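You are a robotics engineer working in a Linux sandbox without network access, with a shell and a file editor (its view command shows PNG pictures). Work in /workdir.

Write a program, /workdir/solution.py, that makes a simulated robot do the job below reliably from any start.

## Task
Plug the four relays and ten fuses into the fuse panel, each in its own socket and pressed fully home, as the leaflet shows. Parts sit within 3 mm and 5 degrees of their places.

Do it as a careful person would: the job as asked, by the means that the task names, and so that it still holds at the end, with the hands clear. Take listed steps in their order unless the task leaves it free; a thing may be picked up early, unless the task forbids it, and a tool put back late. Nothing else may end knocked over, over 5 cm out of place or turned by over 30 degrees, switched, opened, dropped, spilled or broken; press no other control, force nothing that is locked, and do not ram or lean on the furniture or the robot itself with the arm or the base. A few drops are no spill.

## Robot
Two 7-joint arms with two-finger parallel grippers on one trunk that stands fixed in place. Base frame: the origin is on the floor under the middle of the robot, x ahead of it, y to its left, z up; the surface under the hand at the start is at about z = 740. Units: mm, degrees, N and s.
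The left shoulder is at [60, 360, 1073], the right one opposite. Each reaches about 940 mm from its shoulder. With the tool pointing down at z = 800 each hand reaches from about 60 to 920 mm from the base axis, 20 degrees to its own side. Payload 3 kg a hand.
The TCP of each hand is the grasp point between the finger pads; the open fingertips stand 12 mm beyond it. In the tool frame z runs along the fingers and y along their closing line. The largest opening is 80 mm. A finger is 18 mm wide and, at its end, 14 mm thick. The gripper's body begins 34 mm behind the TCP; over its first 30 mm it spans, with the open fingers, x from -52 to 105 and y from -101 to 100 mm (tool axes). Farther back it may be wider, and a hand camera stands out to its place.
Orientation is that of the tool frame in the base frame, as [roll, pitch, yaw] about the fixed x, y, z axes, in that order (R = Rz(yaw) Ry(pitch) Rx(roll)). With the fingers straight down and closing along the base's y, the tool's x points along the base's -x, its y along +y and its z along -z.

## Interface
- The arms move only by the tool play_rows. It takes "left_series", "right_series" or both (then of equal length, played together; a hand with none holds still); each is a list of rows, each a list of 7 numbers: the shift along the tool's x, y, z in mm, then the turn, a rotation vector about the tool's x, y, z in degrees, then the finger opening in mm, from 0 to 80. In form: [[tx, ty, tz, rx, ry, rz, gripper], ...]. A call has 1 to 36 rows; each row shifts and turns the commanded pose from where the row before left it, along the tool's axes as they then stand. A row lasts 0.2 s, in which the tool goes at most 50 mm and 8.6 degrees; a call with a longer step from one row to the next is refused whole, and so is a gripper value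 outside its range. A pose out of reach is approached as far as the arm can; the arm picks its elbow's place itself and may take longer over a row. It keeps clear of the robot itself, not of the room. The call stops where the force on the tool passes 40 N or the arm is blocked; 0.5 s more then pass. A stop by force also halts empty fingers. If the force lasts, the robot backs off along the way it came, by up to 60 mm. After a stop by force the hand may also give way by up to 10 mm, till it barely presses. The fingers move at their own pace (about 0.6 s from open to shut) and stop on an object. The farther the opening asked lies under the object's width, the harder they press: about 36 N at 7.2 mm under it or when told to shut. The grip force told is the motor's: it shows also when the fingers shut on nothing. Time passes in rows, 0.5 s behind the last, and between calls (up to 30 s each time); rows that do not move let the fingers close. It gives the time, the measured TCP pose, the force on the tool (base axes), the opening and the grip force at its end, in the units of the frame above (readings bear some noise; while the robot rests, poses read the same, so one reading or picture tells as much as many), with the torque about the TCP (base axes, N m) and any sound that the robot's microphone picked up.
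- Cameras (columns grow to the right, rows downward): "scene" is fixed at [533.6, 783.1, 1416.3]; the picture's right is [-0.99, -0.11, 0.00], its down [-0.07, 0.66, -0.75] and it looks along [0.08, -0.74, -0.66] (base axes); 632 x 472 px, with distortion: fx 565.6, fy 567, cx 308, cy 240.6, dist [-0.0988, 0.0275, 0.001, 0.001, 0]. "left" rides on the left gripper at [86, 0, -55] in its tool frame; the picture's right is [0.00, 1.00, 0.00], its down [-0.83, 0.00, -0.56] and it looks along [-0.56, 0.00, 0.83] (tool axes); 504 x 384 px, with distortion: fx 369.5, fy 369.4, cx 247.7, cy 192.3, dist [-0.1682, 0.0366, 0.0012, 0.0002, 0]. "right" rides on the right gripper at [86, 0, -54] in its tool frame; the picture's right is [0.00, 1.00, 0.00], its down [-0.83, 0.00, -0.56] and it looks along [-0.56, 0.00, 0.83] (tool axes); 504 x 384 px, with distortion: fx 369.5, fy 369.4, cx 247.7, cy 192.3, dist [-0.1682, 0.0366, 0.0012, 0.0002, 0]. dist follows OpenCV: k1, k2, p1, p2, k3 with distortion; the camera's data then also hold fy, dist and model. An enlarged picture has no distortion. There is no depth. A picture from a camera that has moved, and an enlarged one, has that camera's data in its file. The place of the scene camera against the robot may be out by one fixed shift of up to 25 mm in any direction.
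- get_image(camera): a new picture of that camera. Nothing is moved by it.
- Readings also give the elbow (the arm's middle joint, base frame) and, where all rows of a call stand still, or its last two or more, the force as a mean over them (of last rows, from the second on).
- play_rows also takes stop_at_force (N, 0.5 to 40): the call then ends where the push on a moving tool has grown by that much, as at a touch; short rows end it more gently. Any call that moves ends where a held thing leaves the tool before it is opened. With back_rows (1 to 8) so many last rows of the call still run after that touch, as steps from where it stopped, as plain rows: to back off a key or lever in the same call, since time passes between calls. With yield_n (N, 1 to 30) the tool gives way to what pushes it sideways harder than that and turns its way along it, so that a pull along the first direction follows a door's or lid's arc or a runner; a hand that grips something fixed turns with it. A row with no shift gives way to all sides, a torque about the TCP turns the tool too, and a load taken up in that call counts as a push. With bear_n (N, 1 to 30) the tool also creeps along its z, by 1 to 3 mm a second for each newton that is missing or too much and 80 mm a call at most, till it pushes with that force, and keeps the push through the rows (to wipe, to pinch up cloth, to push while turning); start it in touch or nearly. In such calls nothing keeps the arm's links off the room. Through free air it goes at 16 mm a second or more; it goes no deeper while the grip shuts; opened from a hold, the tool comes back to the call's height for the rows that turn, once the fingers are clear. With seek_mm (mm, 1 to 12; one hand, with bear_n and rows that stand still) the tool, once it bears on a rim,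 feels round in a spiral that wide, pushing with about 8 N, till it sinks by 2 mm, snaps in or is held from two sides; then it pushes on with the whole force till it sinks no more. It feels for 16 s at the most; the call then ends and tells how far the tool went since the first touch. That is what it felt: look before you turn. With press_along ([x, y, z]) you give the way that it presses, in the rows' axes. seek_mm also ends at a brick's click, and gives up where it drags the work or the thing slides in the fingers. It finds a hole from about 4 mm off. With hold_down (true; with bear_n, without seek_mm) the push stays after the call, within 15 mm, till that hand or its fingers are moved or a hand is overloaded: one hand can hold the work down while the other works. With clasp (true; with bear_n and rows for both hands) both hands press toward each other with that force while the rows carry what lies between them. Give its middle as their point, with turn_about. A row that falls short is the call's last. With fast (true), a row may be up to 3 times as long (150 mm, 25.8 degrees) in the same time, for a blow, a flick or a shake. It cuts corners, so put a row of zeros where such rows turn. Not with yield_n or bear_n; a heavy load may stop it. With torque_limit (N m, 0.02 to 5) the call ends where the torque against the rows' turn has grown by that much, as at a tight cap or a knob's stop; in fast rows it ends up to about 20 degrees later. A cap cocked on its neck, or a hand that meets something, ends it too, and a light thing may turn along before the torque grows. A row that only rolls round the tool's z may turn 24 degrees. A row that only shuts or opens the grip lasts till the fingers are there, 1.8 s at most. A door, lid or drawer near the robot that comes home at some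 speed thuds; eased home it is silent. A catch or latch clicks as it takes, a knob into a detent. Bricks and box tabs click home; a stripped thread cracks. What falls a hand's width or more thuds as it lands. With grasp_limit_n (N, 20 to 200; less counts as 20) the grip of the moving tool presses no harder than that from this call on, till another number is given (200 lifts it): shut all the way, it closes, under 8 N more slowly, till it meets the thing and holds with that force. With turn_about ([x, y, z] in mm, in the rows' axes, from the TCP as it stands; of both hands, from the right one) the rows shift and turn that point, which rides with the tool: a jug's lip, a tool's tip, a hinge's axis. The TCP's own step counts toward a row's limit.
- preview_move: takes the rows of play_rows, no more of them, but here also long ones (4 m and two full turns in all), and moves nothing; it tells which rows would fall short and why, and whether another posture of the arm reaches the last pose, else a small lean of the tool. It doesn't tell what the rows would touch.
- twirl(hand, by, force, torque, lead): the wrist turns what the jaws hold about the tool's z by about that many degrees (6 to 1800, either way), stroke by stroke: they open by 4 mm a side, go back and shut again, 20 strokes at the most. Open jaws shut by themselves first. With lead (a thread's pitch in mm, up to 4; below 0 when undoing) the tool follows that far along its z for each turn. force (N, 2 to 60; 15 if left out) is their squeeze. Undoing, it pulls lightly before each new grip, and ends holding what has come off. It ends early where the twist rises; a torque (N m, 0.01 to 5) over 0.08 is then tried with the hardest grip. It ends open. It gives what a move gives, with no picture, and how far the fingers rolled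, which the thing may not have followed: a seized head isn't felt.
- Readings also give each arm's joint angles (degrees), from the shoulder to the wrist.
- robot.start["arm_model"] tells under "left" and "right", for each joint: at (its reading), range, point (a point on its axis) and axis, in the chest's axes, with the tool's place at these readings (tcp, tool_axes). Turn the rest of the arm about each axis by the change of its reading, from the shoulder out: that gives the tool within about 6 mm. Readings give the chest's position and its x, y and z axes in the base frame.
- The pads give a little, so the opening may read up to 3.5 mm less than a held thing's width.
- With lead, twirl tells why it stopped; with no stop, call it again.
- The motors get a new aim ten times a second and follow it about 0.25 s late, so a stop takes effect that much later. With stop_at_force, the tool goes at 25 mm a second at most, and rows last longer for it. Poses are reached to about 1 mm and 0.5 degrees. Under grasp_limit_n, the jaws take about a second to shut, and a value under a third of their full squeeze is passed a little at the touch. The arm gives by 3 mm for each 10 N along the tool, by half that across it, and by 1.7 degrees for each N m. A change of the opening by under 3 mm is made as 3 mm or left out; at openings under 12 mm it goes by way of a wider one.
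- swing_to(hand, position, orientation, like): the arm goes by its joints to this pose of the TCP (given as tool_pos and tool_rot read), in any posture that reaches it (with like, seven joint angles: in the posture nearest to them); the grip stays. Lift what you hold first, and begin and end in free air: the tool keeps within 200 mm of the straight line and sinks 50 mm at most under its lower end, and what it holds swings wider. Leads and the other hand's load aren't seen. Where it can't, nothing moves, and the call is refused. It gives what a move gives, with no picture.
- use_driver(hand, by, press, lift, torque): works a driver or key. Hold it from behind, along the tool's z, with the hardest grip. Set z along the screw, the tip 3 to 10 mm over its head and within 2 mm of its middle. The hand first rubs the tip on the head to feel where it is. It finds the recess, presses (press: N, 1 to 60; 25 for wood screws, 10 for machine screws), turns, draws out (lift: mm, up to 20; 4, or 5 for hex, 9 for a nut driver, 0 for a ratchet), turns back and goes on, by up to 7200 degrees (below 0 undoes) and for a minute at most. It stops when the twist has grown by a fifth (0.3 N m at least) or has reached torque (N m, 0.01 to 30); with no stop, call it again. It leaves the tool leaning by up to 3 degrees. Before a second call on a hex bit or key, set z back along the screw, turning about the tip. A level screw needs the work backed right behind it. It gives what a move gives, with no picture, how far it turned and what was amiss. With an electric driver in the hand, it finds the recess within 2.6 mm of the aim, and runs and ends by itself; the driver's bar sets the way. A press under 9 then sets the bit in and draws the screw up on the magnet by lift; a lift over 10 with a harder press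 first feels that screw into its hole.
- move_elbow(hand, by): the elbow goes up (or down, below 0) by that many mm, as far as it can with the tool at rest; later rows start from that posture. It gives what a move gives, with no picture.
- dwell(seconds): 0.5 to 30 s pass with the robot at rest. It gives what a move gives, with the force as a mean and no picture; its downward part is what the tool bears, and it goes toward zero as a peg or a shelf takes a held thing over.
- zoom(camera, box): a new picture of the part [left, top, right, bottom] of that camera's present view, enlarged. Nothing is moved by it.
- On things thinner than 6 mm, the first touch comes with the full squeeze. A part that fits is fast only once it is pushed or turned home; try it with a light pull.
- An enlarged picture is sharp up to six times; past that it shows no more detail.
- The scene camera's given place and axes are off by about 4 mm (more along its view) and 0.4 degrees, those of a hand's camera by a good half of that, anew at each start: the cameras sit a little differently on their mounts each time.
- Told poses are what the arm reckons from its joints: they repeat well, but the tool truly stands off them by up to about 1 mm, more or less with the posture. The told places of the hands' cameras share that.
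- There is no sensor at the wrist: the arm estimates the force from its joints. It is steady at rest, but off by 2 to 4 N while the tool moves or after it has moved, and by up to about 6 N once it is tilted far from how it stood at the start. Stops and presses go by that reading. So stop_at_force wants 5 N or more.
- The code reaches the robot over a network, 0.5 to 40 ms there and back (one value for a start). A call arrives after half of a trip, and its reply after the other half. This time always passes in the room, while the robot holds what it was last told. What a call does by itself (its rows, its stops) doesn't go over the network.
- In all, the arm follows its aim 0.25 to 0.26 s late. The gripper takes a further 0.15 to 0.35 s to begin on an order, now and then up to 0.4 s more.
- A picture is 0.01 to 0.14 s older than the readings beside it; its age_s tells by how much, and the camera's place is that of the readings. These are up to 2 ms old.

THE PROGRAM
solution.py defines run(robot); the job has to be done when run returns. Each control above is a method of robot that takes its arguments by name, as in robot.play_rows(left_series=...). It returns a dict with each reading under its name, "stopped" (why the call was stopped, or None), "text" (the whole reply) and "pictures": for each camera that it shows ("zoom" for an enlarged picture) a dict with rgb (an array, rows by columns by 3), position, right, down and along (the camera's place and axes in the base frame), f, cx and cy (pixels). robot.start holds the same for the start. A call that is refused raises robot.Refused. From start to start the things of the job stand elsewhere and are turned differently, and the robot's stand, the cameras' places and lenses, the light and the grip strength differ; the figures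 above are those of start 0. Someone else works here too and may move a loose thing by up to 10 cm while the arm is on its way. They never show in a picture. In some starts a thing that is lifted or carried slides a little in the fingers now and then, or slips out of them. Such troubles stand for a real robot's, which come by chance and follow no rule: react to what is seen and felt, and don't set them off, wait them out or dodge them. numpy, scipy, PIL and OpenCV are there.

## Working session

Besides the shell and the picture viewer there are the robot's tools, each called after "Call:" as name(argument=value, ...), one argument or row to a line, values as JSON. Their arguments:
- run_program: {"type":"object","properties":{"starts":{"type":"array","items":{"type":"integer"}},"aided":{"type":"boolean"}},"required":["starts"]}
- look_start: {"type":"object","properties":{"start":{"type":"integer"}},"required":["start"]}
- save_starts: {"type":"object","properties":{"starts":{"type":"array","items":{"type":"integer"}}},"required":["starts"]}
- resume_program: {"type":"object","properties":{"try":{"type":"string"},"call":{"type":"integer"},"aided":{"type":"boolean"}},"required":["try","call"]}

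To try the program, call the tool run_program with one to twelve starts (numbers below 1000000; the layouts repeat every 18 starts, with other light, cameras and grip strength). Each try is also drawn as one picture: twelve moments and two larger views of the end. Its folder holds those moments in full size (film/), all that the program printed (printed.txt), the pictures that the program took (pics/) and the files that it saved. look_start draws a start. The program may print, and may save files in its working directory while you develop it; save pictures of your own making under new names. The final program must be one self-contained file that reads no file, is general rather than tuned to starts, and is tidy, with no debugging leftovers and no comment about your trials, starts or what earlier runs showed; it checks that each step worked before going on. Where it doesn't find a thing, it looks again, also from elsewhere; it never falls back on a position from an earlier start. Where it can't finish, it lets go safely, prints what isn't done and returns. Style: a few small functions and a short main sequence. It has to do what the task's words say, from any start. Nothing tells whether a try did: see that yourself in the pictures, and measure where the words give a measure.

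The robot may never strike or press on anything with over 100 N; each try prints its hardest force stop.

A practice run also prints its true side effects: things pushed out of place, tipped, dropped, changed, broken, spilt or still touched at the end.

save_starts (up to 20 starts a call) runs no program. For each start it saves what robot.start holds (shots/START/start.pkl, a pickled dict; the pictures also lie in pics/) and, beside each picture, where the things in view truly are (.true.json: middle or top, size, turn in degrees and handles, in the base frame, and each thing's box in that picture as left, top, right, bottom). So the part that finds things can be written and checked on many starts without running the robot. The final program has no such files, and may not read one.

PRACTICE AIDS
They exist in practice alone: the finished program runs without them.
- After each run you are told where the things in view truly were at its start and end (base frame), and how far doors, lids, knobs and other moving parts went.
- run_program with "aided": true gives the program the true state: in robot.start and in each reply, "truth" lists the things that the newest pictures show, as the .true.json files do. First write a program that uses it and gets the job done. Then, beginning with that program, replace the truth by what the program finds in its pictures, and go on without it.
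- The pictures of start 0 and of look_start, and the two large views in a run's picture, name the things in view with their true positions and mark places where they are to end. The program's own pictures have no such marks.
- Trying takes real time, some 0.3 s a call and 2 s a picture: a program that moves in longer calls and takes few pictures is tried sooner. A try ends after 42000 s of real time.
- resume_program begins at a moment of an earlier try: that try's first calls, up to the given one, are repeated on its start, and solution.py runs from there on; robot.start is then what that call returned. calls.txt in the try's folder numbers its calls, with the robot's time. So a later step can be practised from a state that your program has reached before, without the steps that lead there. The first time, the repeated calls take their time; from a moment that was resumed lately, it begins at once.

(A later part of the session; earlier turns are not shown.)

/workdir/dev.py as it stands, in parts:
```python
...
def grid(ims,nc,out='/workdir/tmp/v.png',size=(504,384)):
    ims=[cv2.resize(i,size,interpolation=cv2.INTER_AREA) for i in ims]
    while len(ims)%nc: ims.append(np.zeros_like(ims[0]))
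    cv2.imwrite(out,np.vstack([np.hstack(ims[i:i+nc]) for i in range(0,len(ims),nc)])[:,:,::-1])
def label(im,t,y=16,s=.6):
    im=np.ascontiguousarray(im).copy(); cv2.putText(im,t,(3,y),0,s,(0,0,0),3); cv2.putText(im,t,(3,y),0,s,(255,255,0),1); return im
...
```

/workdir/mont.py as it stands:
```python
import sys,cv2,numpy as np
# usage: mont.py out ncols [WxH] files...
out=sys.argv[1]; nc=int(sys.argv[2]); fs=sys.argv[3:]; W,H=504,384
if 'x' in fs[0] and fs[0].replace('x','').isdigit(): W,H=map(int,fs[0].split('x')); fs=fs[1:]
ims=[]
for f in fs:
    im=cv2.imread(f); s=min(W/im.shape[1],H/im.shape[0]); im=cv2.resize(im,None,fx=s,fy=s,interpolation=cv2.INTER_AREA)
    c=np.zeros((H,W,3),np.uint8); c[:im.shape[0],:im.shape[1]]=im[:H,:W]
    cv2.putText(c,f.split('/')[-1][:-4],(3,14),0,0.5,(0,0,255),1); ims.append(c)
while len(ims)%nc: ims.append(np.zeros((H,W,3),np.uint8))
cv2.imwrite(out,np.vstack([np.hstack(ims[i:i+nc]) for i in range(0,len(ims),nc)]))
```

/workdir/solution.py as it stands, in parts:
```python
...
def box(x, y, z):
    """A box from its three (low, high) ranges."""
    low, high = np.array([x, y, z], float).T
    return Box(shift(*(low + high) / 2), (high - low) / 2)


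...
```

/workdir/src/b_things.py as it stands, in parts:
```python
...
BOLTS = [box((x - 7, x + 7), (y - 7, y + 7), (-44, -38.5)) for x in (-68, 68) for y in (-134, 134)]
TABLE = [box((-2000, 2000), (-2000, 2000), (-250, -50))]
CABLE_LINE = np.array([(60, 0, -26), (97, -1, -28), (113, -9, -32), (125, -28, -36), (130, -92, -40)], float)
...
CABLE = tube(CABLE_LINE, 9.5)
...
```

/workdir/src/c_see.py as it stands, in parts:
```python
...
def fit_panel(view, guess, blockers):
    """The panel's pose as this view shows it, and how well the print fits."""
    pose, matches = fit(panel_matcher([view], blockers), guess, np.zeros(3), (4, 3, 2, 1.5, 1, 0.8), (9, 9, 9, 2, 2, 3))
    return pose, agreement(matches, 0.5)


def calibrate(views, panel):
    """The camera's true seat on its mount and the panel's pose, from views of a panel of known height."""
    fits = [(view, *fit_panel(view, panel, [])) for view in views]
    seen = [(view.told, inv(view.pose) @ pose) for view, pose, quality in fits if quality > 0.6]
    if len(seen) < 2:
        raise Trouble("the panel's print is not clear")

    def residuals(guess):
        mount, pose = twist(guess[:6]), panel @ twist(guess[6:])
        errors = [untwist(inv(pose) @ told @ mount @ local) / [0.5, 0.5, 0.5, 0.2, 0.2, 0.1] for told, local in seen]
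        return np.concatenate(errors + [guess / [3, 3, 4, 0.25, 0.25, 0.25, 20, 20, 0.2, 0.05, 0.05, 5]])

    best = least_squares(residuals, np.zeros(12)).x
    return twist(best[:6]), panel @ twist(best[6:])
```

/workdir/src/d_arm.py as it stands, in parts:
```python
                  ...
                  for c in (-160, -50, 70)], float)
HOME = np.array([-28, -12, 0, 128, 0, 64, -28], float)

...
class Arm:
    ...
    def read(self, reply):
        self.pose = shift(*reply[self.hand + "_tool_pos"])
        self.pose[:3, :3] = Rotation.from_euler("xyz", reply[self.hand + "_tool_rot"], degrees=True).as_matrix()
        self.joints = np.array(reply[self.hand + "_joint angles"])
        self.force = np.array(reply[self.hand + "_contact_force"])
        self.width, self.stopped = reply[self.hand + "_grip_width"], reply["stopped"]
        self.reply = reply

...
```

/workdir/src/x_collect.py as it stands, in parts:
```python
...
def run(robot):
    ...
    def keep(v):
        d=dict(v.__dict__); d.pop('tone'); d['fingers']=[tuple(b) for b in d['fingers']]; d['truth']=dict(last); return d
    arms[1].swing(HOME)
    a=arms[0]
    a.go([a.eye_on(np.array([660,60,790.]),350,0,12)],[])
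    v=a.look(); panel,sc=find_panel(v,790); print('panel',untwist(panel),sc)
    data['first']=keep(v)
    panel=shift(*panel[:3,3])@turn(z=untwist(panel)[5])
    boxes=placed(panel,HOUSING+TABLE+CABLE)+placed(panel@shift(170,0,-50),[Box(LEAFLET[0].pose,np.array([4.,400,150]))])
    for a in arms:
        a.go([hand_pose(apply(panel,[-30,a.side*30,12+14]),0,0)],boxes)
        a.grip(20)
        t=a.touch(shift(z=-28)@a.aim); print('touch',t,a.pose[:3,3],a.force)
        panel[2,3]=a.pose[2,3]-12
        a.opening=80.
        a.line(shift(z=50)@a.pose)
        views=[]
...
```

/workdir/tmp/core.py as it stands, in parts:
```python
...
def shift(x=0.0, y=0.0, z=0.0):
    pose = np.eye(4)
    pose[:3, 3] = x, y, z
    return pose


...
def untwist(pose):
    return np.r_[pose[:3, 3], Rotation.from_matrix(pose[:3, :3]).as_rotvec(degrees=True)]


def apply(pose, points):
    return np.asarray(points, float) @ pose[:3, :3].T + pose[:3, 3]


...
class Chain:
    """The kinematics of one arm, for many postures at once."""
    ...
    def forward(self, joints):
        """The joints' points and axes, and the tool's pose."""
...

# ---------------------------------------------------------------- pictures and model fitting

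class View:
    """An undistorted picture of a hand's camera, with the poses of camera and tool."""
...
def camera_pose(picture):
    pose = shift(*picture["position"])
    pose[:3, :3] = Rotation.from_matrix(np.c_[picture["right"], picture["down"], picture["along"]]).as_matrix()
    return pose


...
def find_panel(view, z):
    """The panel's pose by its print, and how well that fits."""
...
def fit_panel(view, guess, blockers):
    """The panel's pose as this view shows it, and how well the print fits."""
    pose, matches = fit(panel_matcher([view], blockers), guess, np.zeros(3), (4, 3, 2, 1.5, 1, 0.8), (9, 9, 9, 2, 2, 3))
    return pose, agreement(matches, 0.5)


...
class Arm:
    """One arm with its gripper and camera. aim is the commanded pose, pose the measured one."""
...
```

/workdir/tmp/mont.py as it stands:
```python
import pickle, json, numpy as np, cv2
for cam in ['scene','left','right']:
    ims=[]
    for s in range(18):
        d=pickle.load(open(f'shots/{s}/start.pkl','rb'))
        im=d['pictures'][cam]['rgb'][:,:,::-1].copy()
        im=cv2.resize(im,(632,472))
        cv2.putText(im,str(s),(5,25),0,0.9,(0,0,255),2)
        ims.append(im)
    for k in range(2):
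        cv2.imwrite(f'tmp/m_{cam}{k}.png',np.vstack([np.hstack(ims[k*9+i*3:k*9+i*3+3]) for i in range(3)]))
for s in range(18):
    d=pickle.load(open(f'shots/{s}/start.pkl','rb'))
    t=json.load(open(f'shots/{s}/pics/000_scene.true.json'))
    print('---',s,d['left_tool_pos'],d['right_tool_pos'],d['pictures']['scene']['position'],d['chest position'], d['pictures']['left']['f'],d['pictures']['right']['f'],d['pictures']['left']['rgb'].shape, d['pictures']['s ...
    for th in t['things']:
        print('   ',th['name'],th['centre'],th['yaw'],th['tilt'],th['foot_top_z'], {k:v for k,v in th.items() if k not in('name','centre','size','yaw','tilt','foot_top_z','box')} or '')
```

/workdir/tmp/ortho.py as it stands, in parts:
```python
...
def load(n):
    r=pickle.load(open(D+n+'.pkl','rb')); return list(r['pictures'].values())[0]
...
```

View /workdir/tmp/v.png

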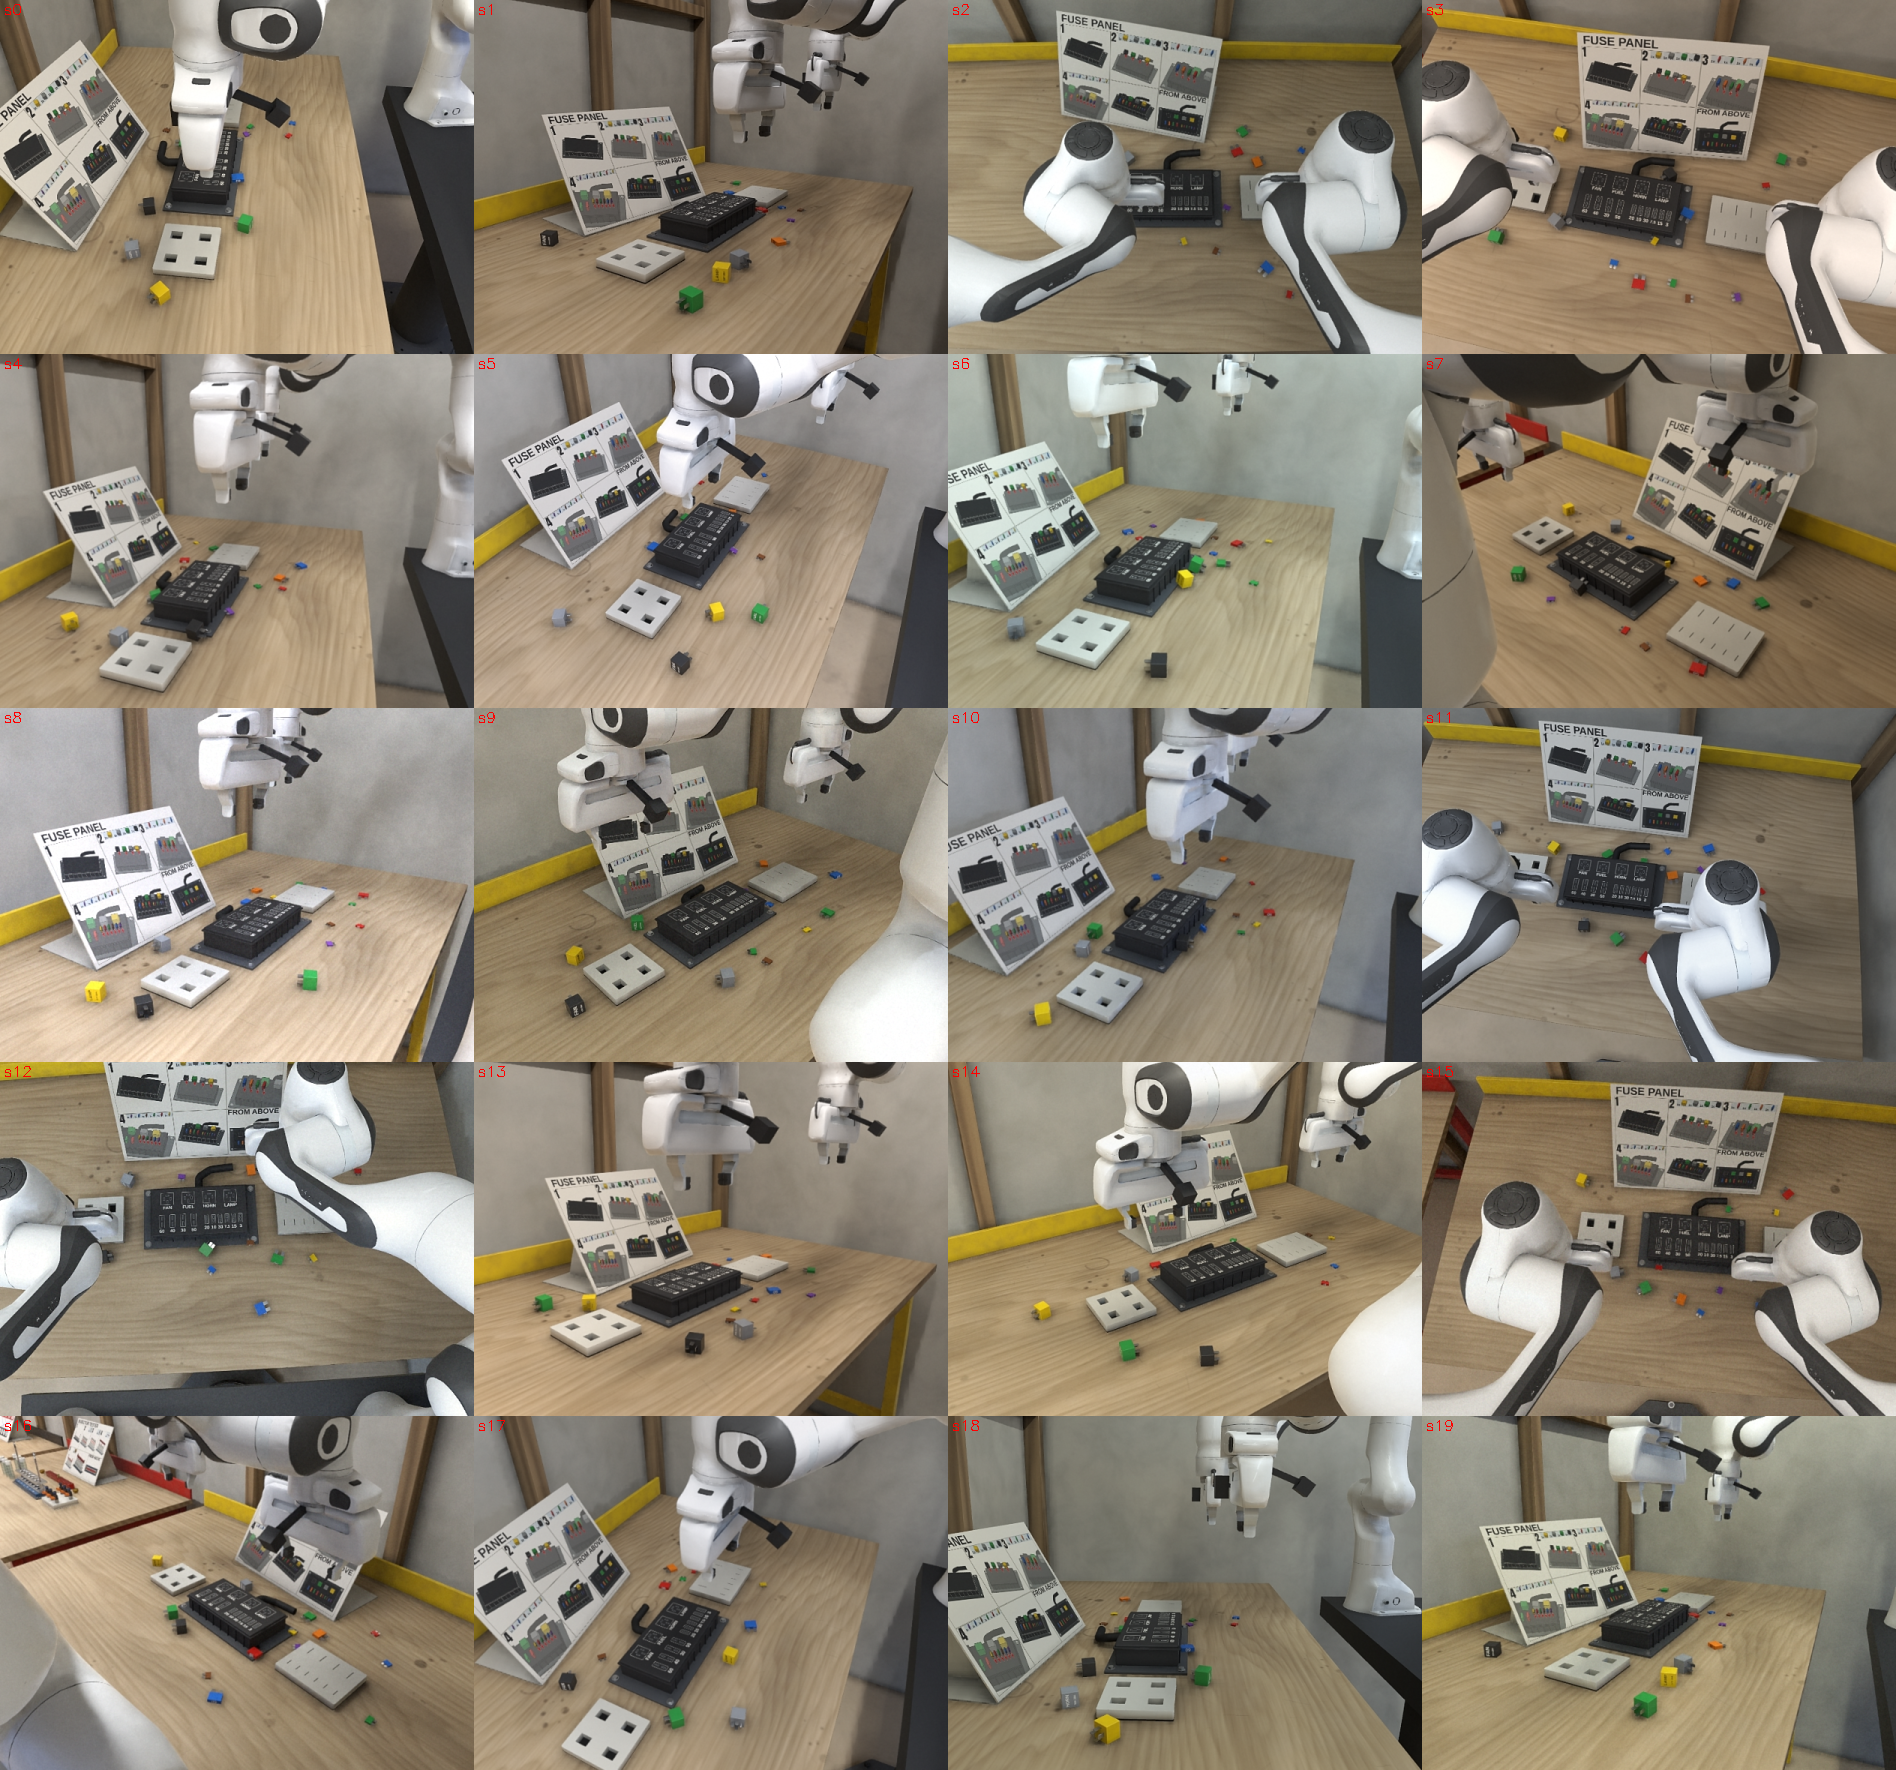

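View /workdir/tmp/v2.png

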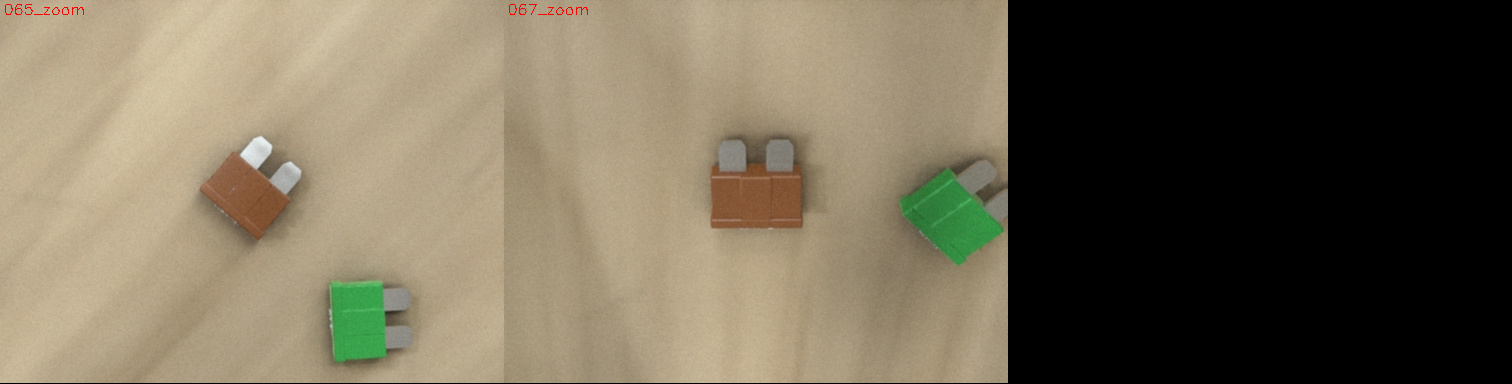

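```bash
cd /workdir && cat > tmp/t2.py <<'E'
import sys; sys.path.insert(0,'/workdir')
from dev import *
P={0:(685,0),1:(685,0),3:(685,0),5:(685,0),10:(685,0),15:(685,0),2:(585,-50),4:(685,50),6:(635,-50),7:(585,0),16:(585,0),8:(585,100),9:(585,100),11:(735,50),12:(585,50),13:(735,-50),14:(685,150),17:(685,150)}
ims=[]
for s in (0,2,5,6,8,9,11,12,14,15,16,17):
    p=pickle.load(open(f'shots/{s}/start.pkl','rb'))['pictures']['scene']
    xs,ys=np.meshgrid(np.arange(700,-600,-3.),np.arange(900,-900,-3.),indexing='ij')
    pts=np.dstack([xs+P[s][0],ys+P[s][1],np.full(xs.shape,740.)])
    loc=apply(inv(camera_pose(p)),pts); fl=loc[...,:2]/np.maximum(loc[...,2:],1); r2=(fl**2).sum(-1,keepdims=True)
    px=fl*(1+p['dist'][0]*r2+p['dist'][1]*r2**2)*p['f']+[p['cx'],p['cy']]
    im=cv2.remap(p['rgb'],px.astype(np.float32),None,cv2.INTER_LINEAR)
    for y in range(-800,900,200):
        c=int((900-y)/3); im[:,c]=(0,255,255); im=cv2.putText(im,str(y),(c,425),0,.4,(255,0,0),1)
    for x in range(-400,700,200):
        r=int((700-x)/3); im[r]=(0,255,255); im=cv2.putText(im,str(x),(0,r),0,.4,(255,0,0),1)
    ims.append(label(im,str(s)))
grid(ims,3,size=(600,434))
E
python3 tmp/t2.py; ls runs/010_start9/pics/*.png | tail -4
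```

```text
runs/010_start9/pics/067_zoom.png
runs/010_start9/pics/076_zoom.png
runs/010_start9/pics/078_zoom.png
runs/010_start9/pics/081_zoom.png
```

View /workdir/tmp/v.png

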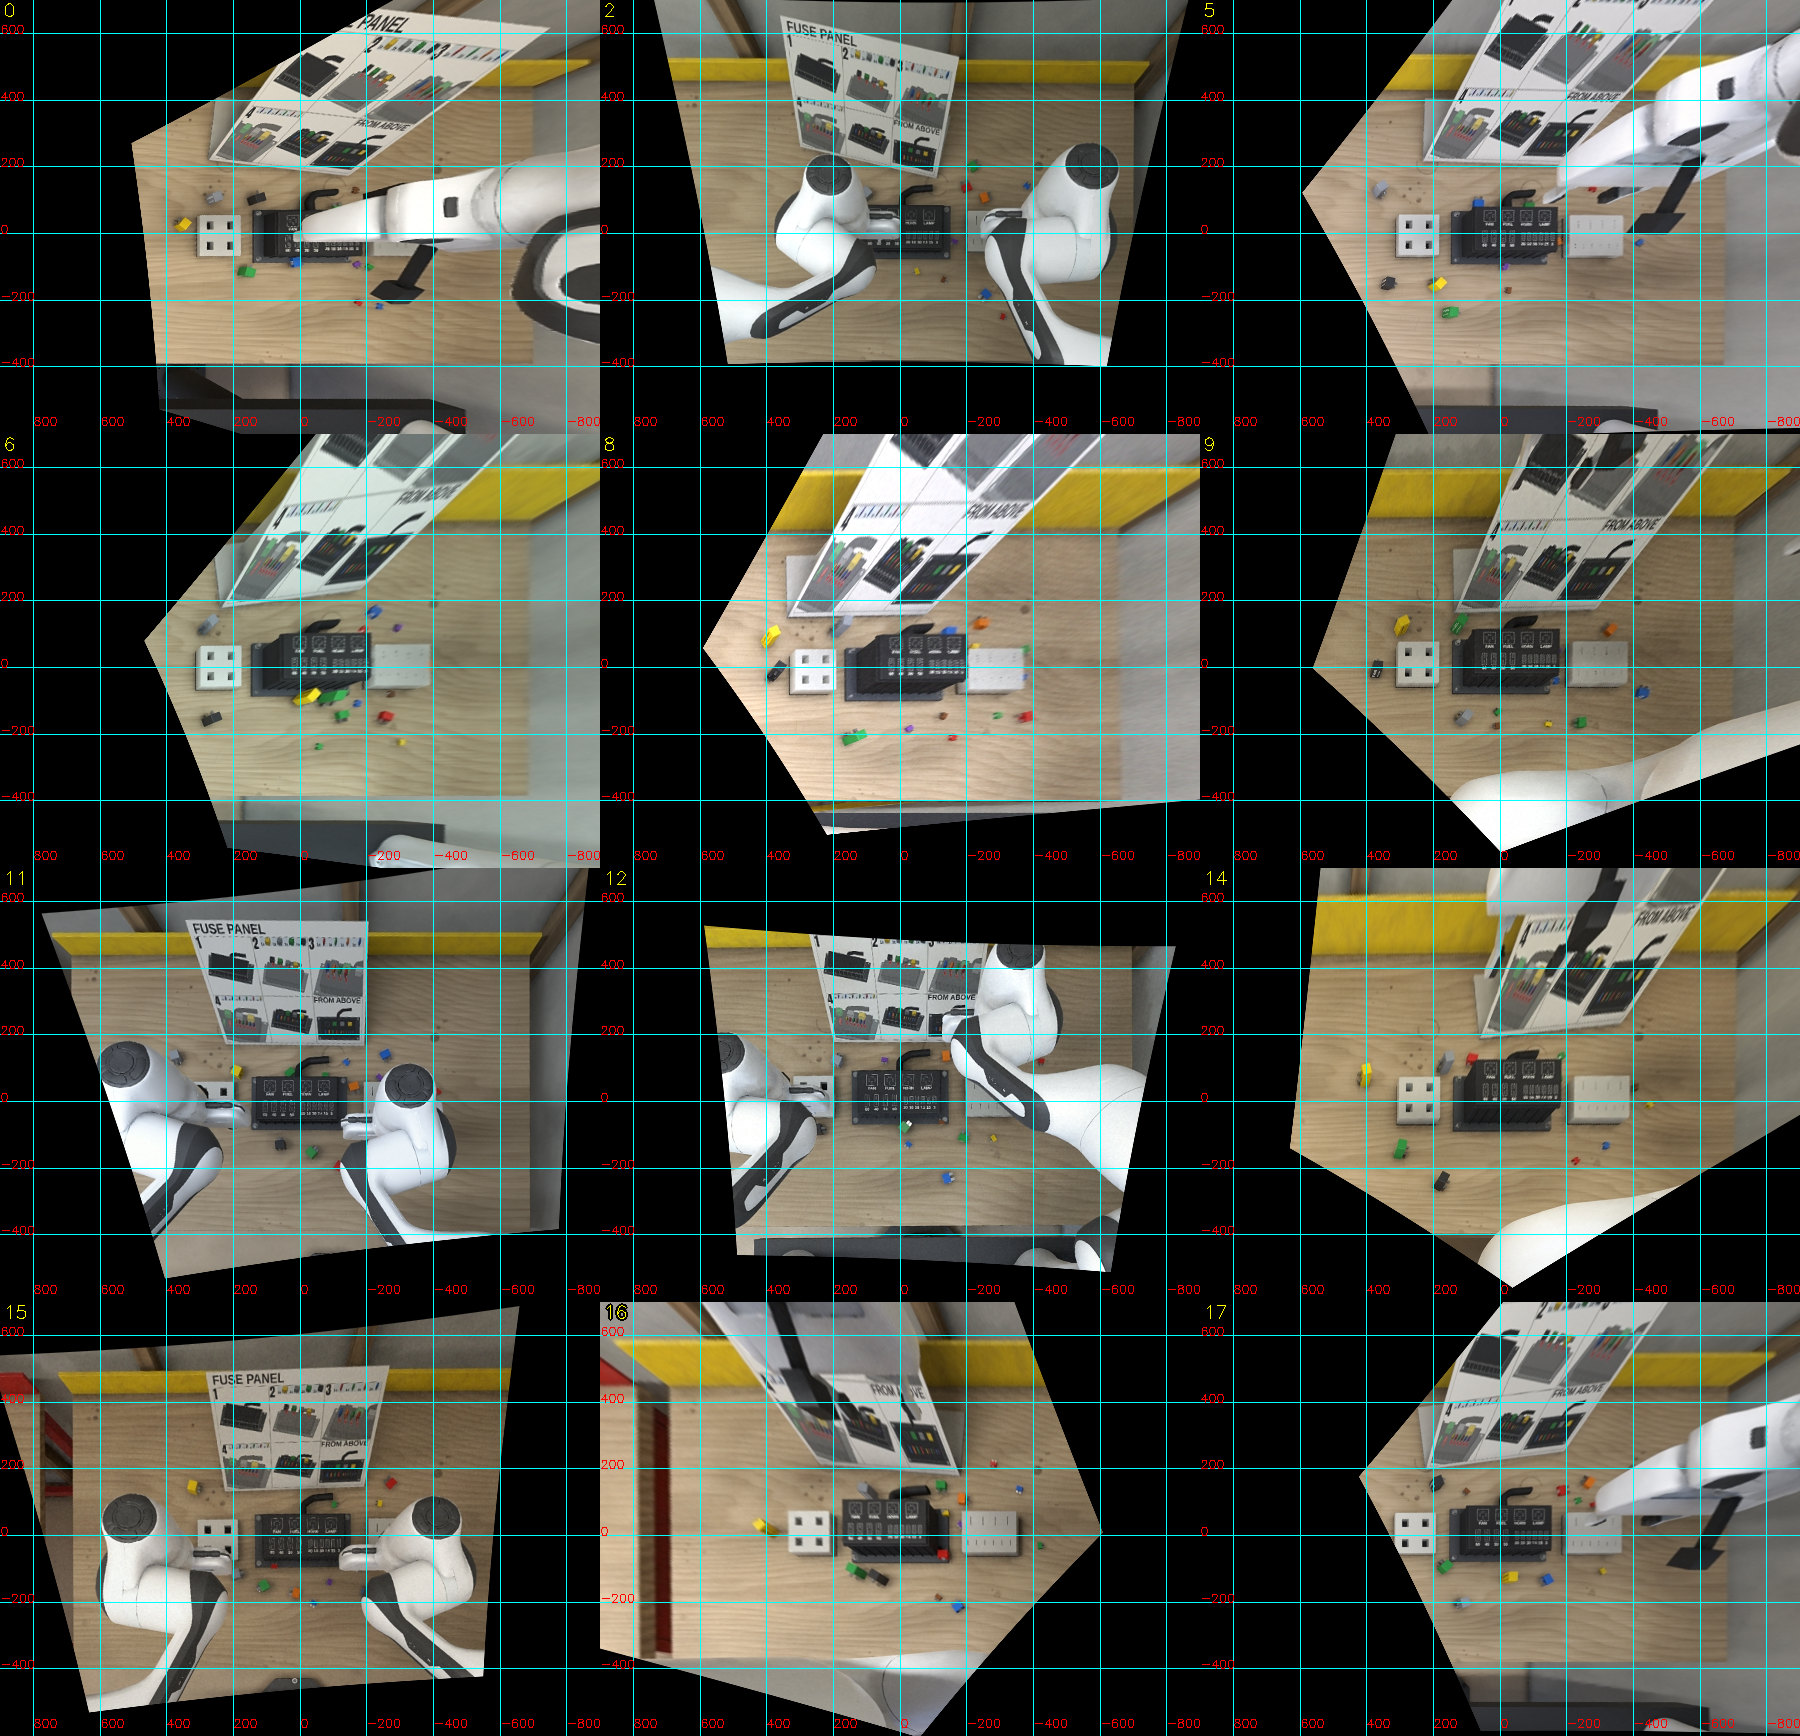

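```bash
cd /workdir && python3 mont.py tmp/v2.png 3 runs/010_start9/pics/0{76,78,81}_zoom.png; python3 - <<'E'
import sys,json; sys.path.insert(0,'/workdir')
from dev import *
from types import SimpleNamespace as NS
s=pickle.load(open('shots/9/start.pkl','rb'))
arm=Arm(NS(start=s),'right')
for n in (76,78,81):
    j=json.load(open(f'runs/010_start9/pics/0{n}_zoom.json')); print(j.keys()) if n==76 else 0
    j['rgb']=cv2.imread(f'runs/010_start9/pics/0{n}_zoom.png')[:,:,::-1]
    v=View(j,arm); p,q=fit_panel(v,shift(584.2,100.7,790.6),[]); print(untwist(p),q)
    p,q=find_panel(v,790.6); print('  find',untwist(p),q)
c=Chain(s,'left')
for H in ([-8,-25,0,138,0,67,-8],[-8,-22,0,135,0,67,-8],[-8,-25,0,132,0,73,-8]):
    p,a,t=c.forward(np.array([H],float)); print(p[0][[3,4]].ravel(),untwist(t[0]))
print(c.low,c.high)
E
```

```text
dict_keys(['position', 'right', 'down', 'along', 'f', 'cx', 'cy', 'age_s'])
[582.24 100.77 787.99   0.15  -0.01  -0.33] 0.502459
  find [588.74 100.74 788.01   0.15  -0.07  -0.31] 1.0
[586.88 103.36 789.12   0.13   0.21  -0.28] 1.0
  find [586.88 103.36 789.12   0.13   0.2   -0.28] 1.0
[588.23  98.56 789.38   0.08  -0.24  -0.08] 1.0
  find [588.23  98.56 789.38   0.08  -0.22  -0.08] 1.0
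[   1.91  351.74 1394.26  383.86  405.34 1320.16] [ 470.93  417.62 1113.08    0.   -179.99   -0.  ]
[  18.64  354.09 1396.89  400.59  407.69 1322.8 ] [ 487.66  419.97 1115.71    0.   -179.99   -0.  ]
[   1.91  351.74 1394.26  389.44  406.12 1360.88] [ 476.51  418.4  1153.8     0.   -179.99   -0.  ]
[-164.  -99. -164.    6. -164.  -33. -209.] [164.  99. 164. 174. 164. 179. 119.]
```

View /workdir/tmp/v2.png

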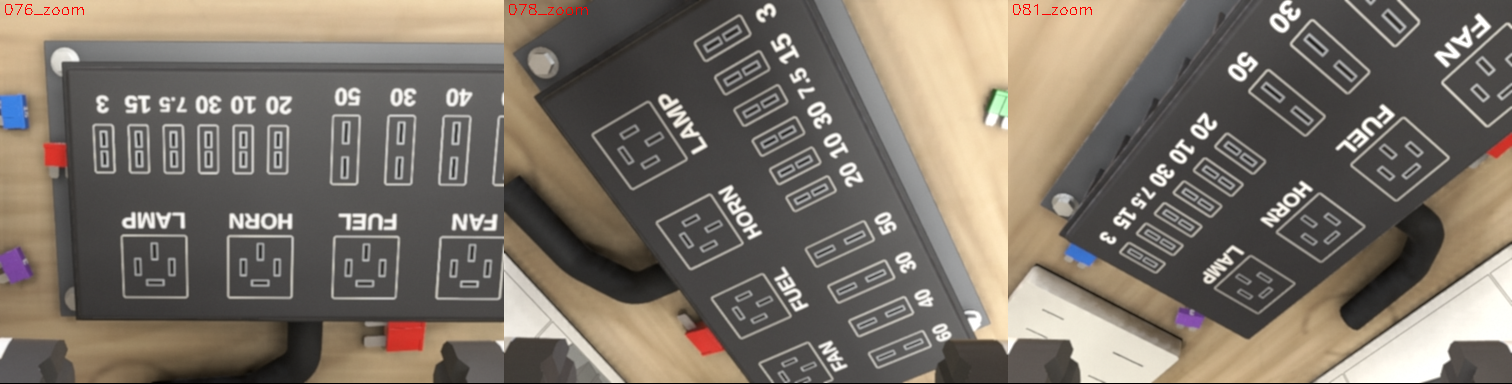

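```bash
cd /workdir && python3 - <<'E'
s=open('src/c_see.py').read()
s=s.replace("fits = [(view, *fit_panel(view, panel, [])) for view in views]","fits = [(view, *find_panel(view, panel[2, 3])) for view in views]")
s=s.replace("(4, 3, 2, 1.5, 1, 0.8), (9, 9, 9, 2, 2, 3))\n    return pose, agreement","(2, 2, 1.5, 1, 0.8), (3, 3, 3, 0.5, 0.5, 1))\n    return pose, agreement")
open('src/c_see.py','w').write(s)
s=open('src/b_things.py').read()
s=s.replace("TABLE = [box((-2000, 2000), (-2000, 2000), (-250, -50))]","""TABLE = [box((-385, 440), (-690, 2000), (-250, -50))]
WALLS = [box((-2000, 2000), (-1000, -735), (-800, 2000)), box((435, 1000), (-2000, 2000), (-800, 2000))]""")
open('src/b_things.py','w').write(s)
s=open('src/d_arm.py').read()
s=s.replace("HOME = np.array([-28, -12, 0, 128, 0, 64, -28], float)","HOME = np.array([-9, -28, 0, 140, 0, 68, -9], float)")
open('src/d_arm.py','w').write(s)
s=open('src/x_collect.py').read()
s=s.replace("HOUSING+TABLE+CABLE","HOUSING+TABLE+CABLE+WALLS")
open('src/x_collect.py','w').write(s)
E
cat src/[a-w]_*.py src/x_collect.py > solution.py; python3 -c "import solution"
```

```text
(no output)
```

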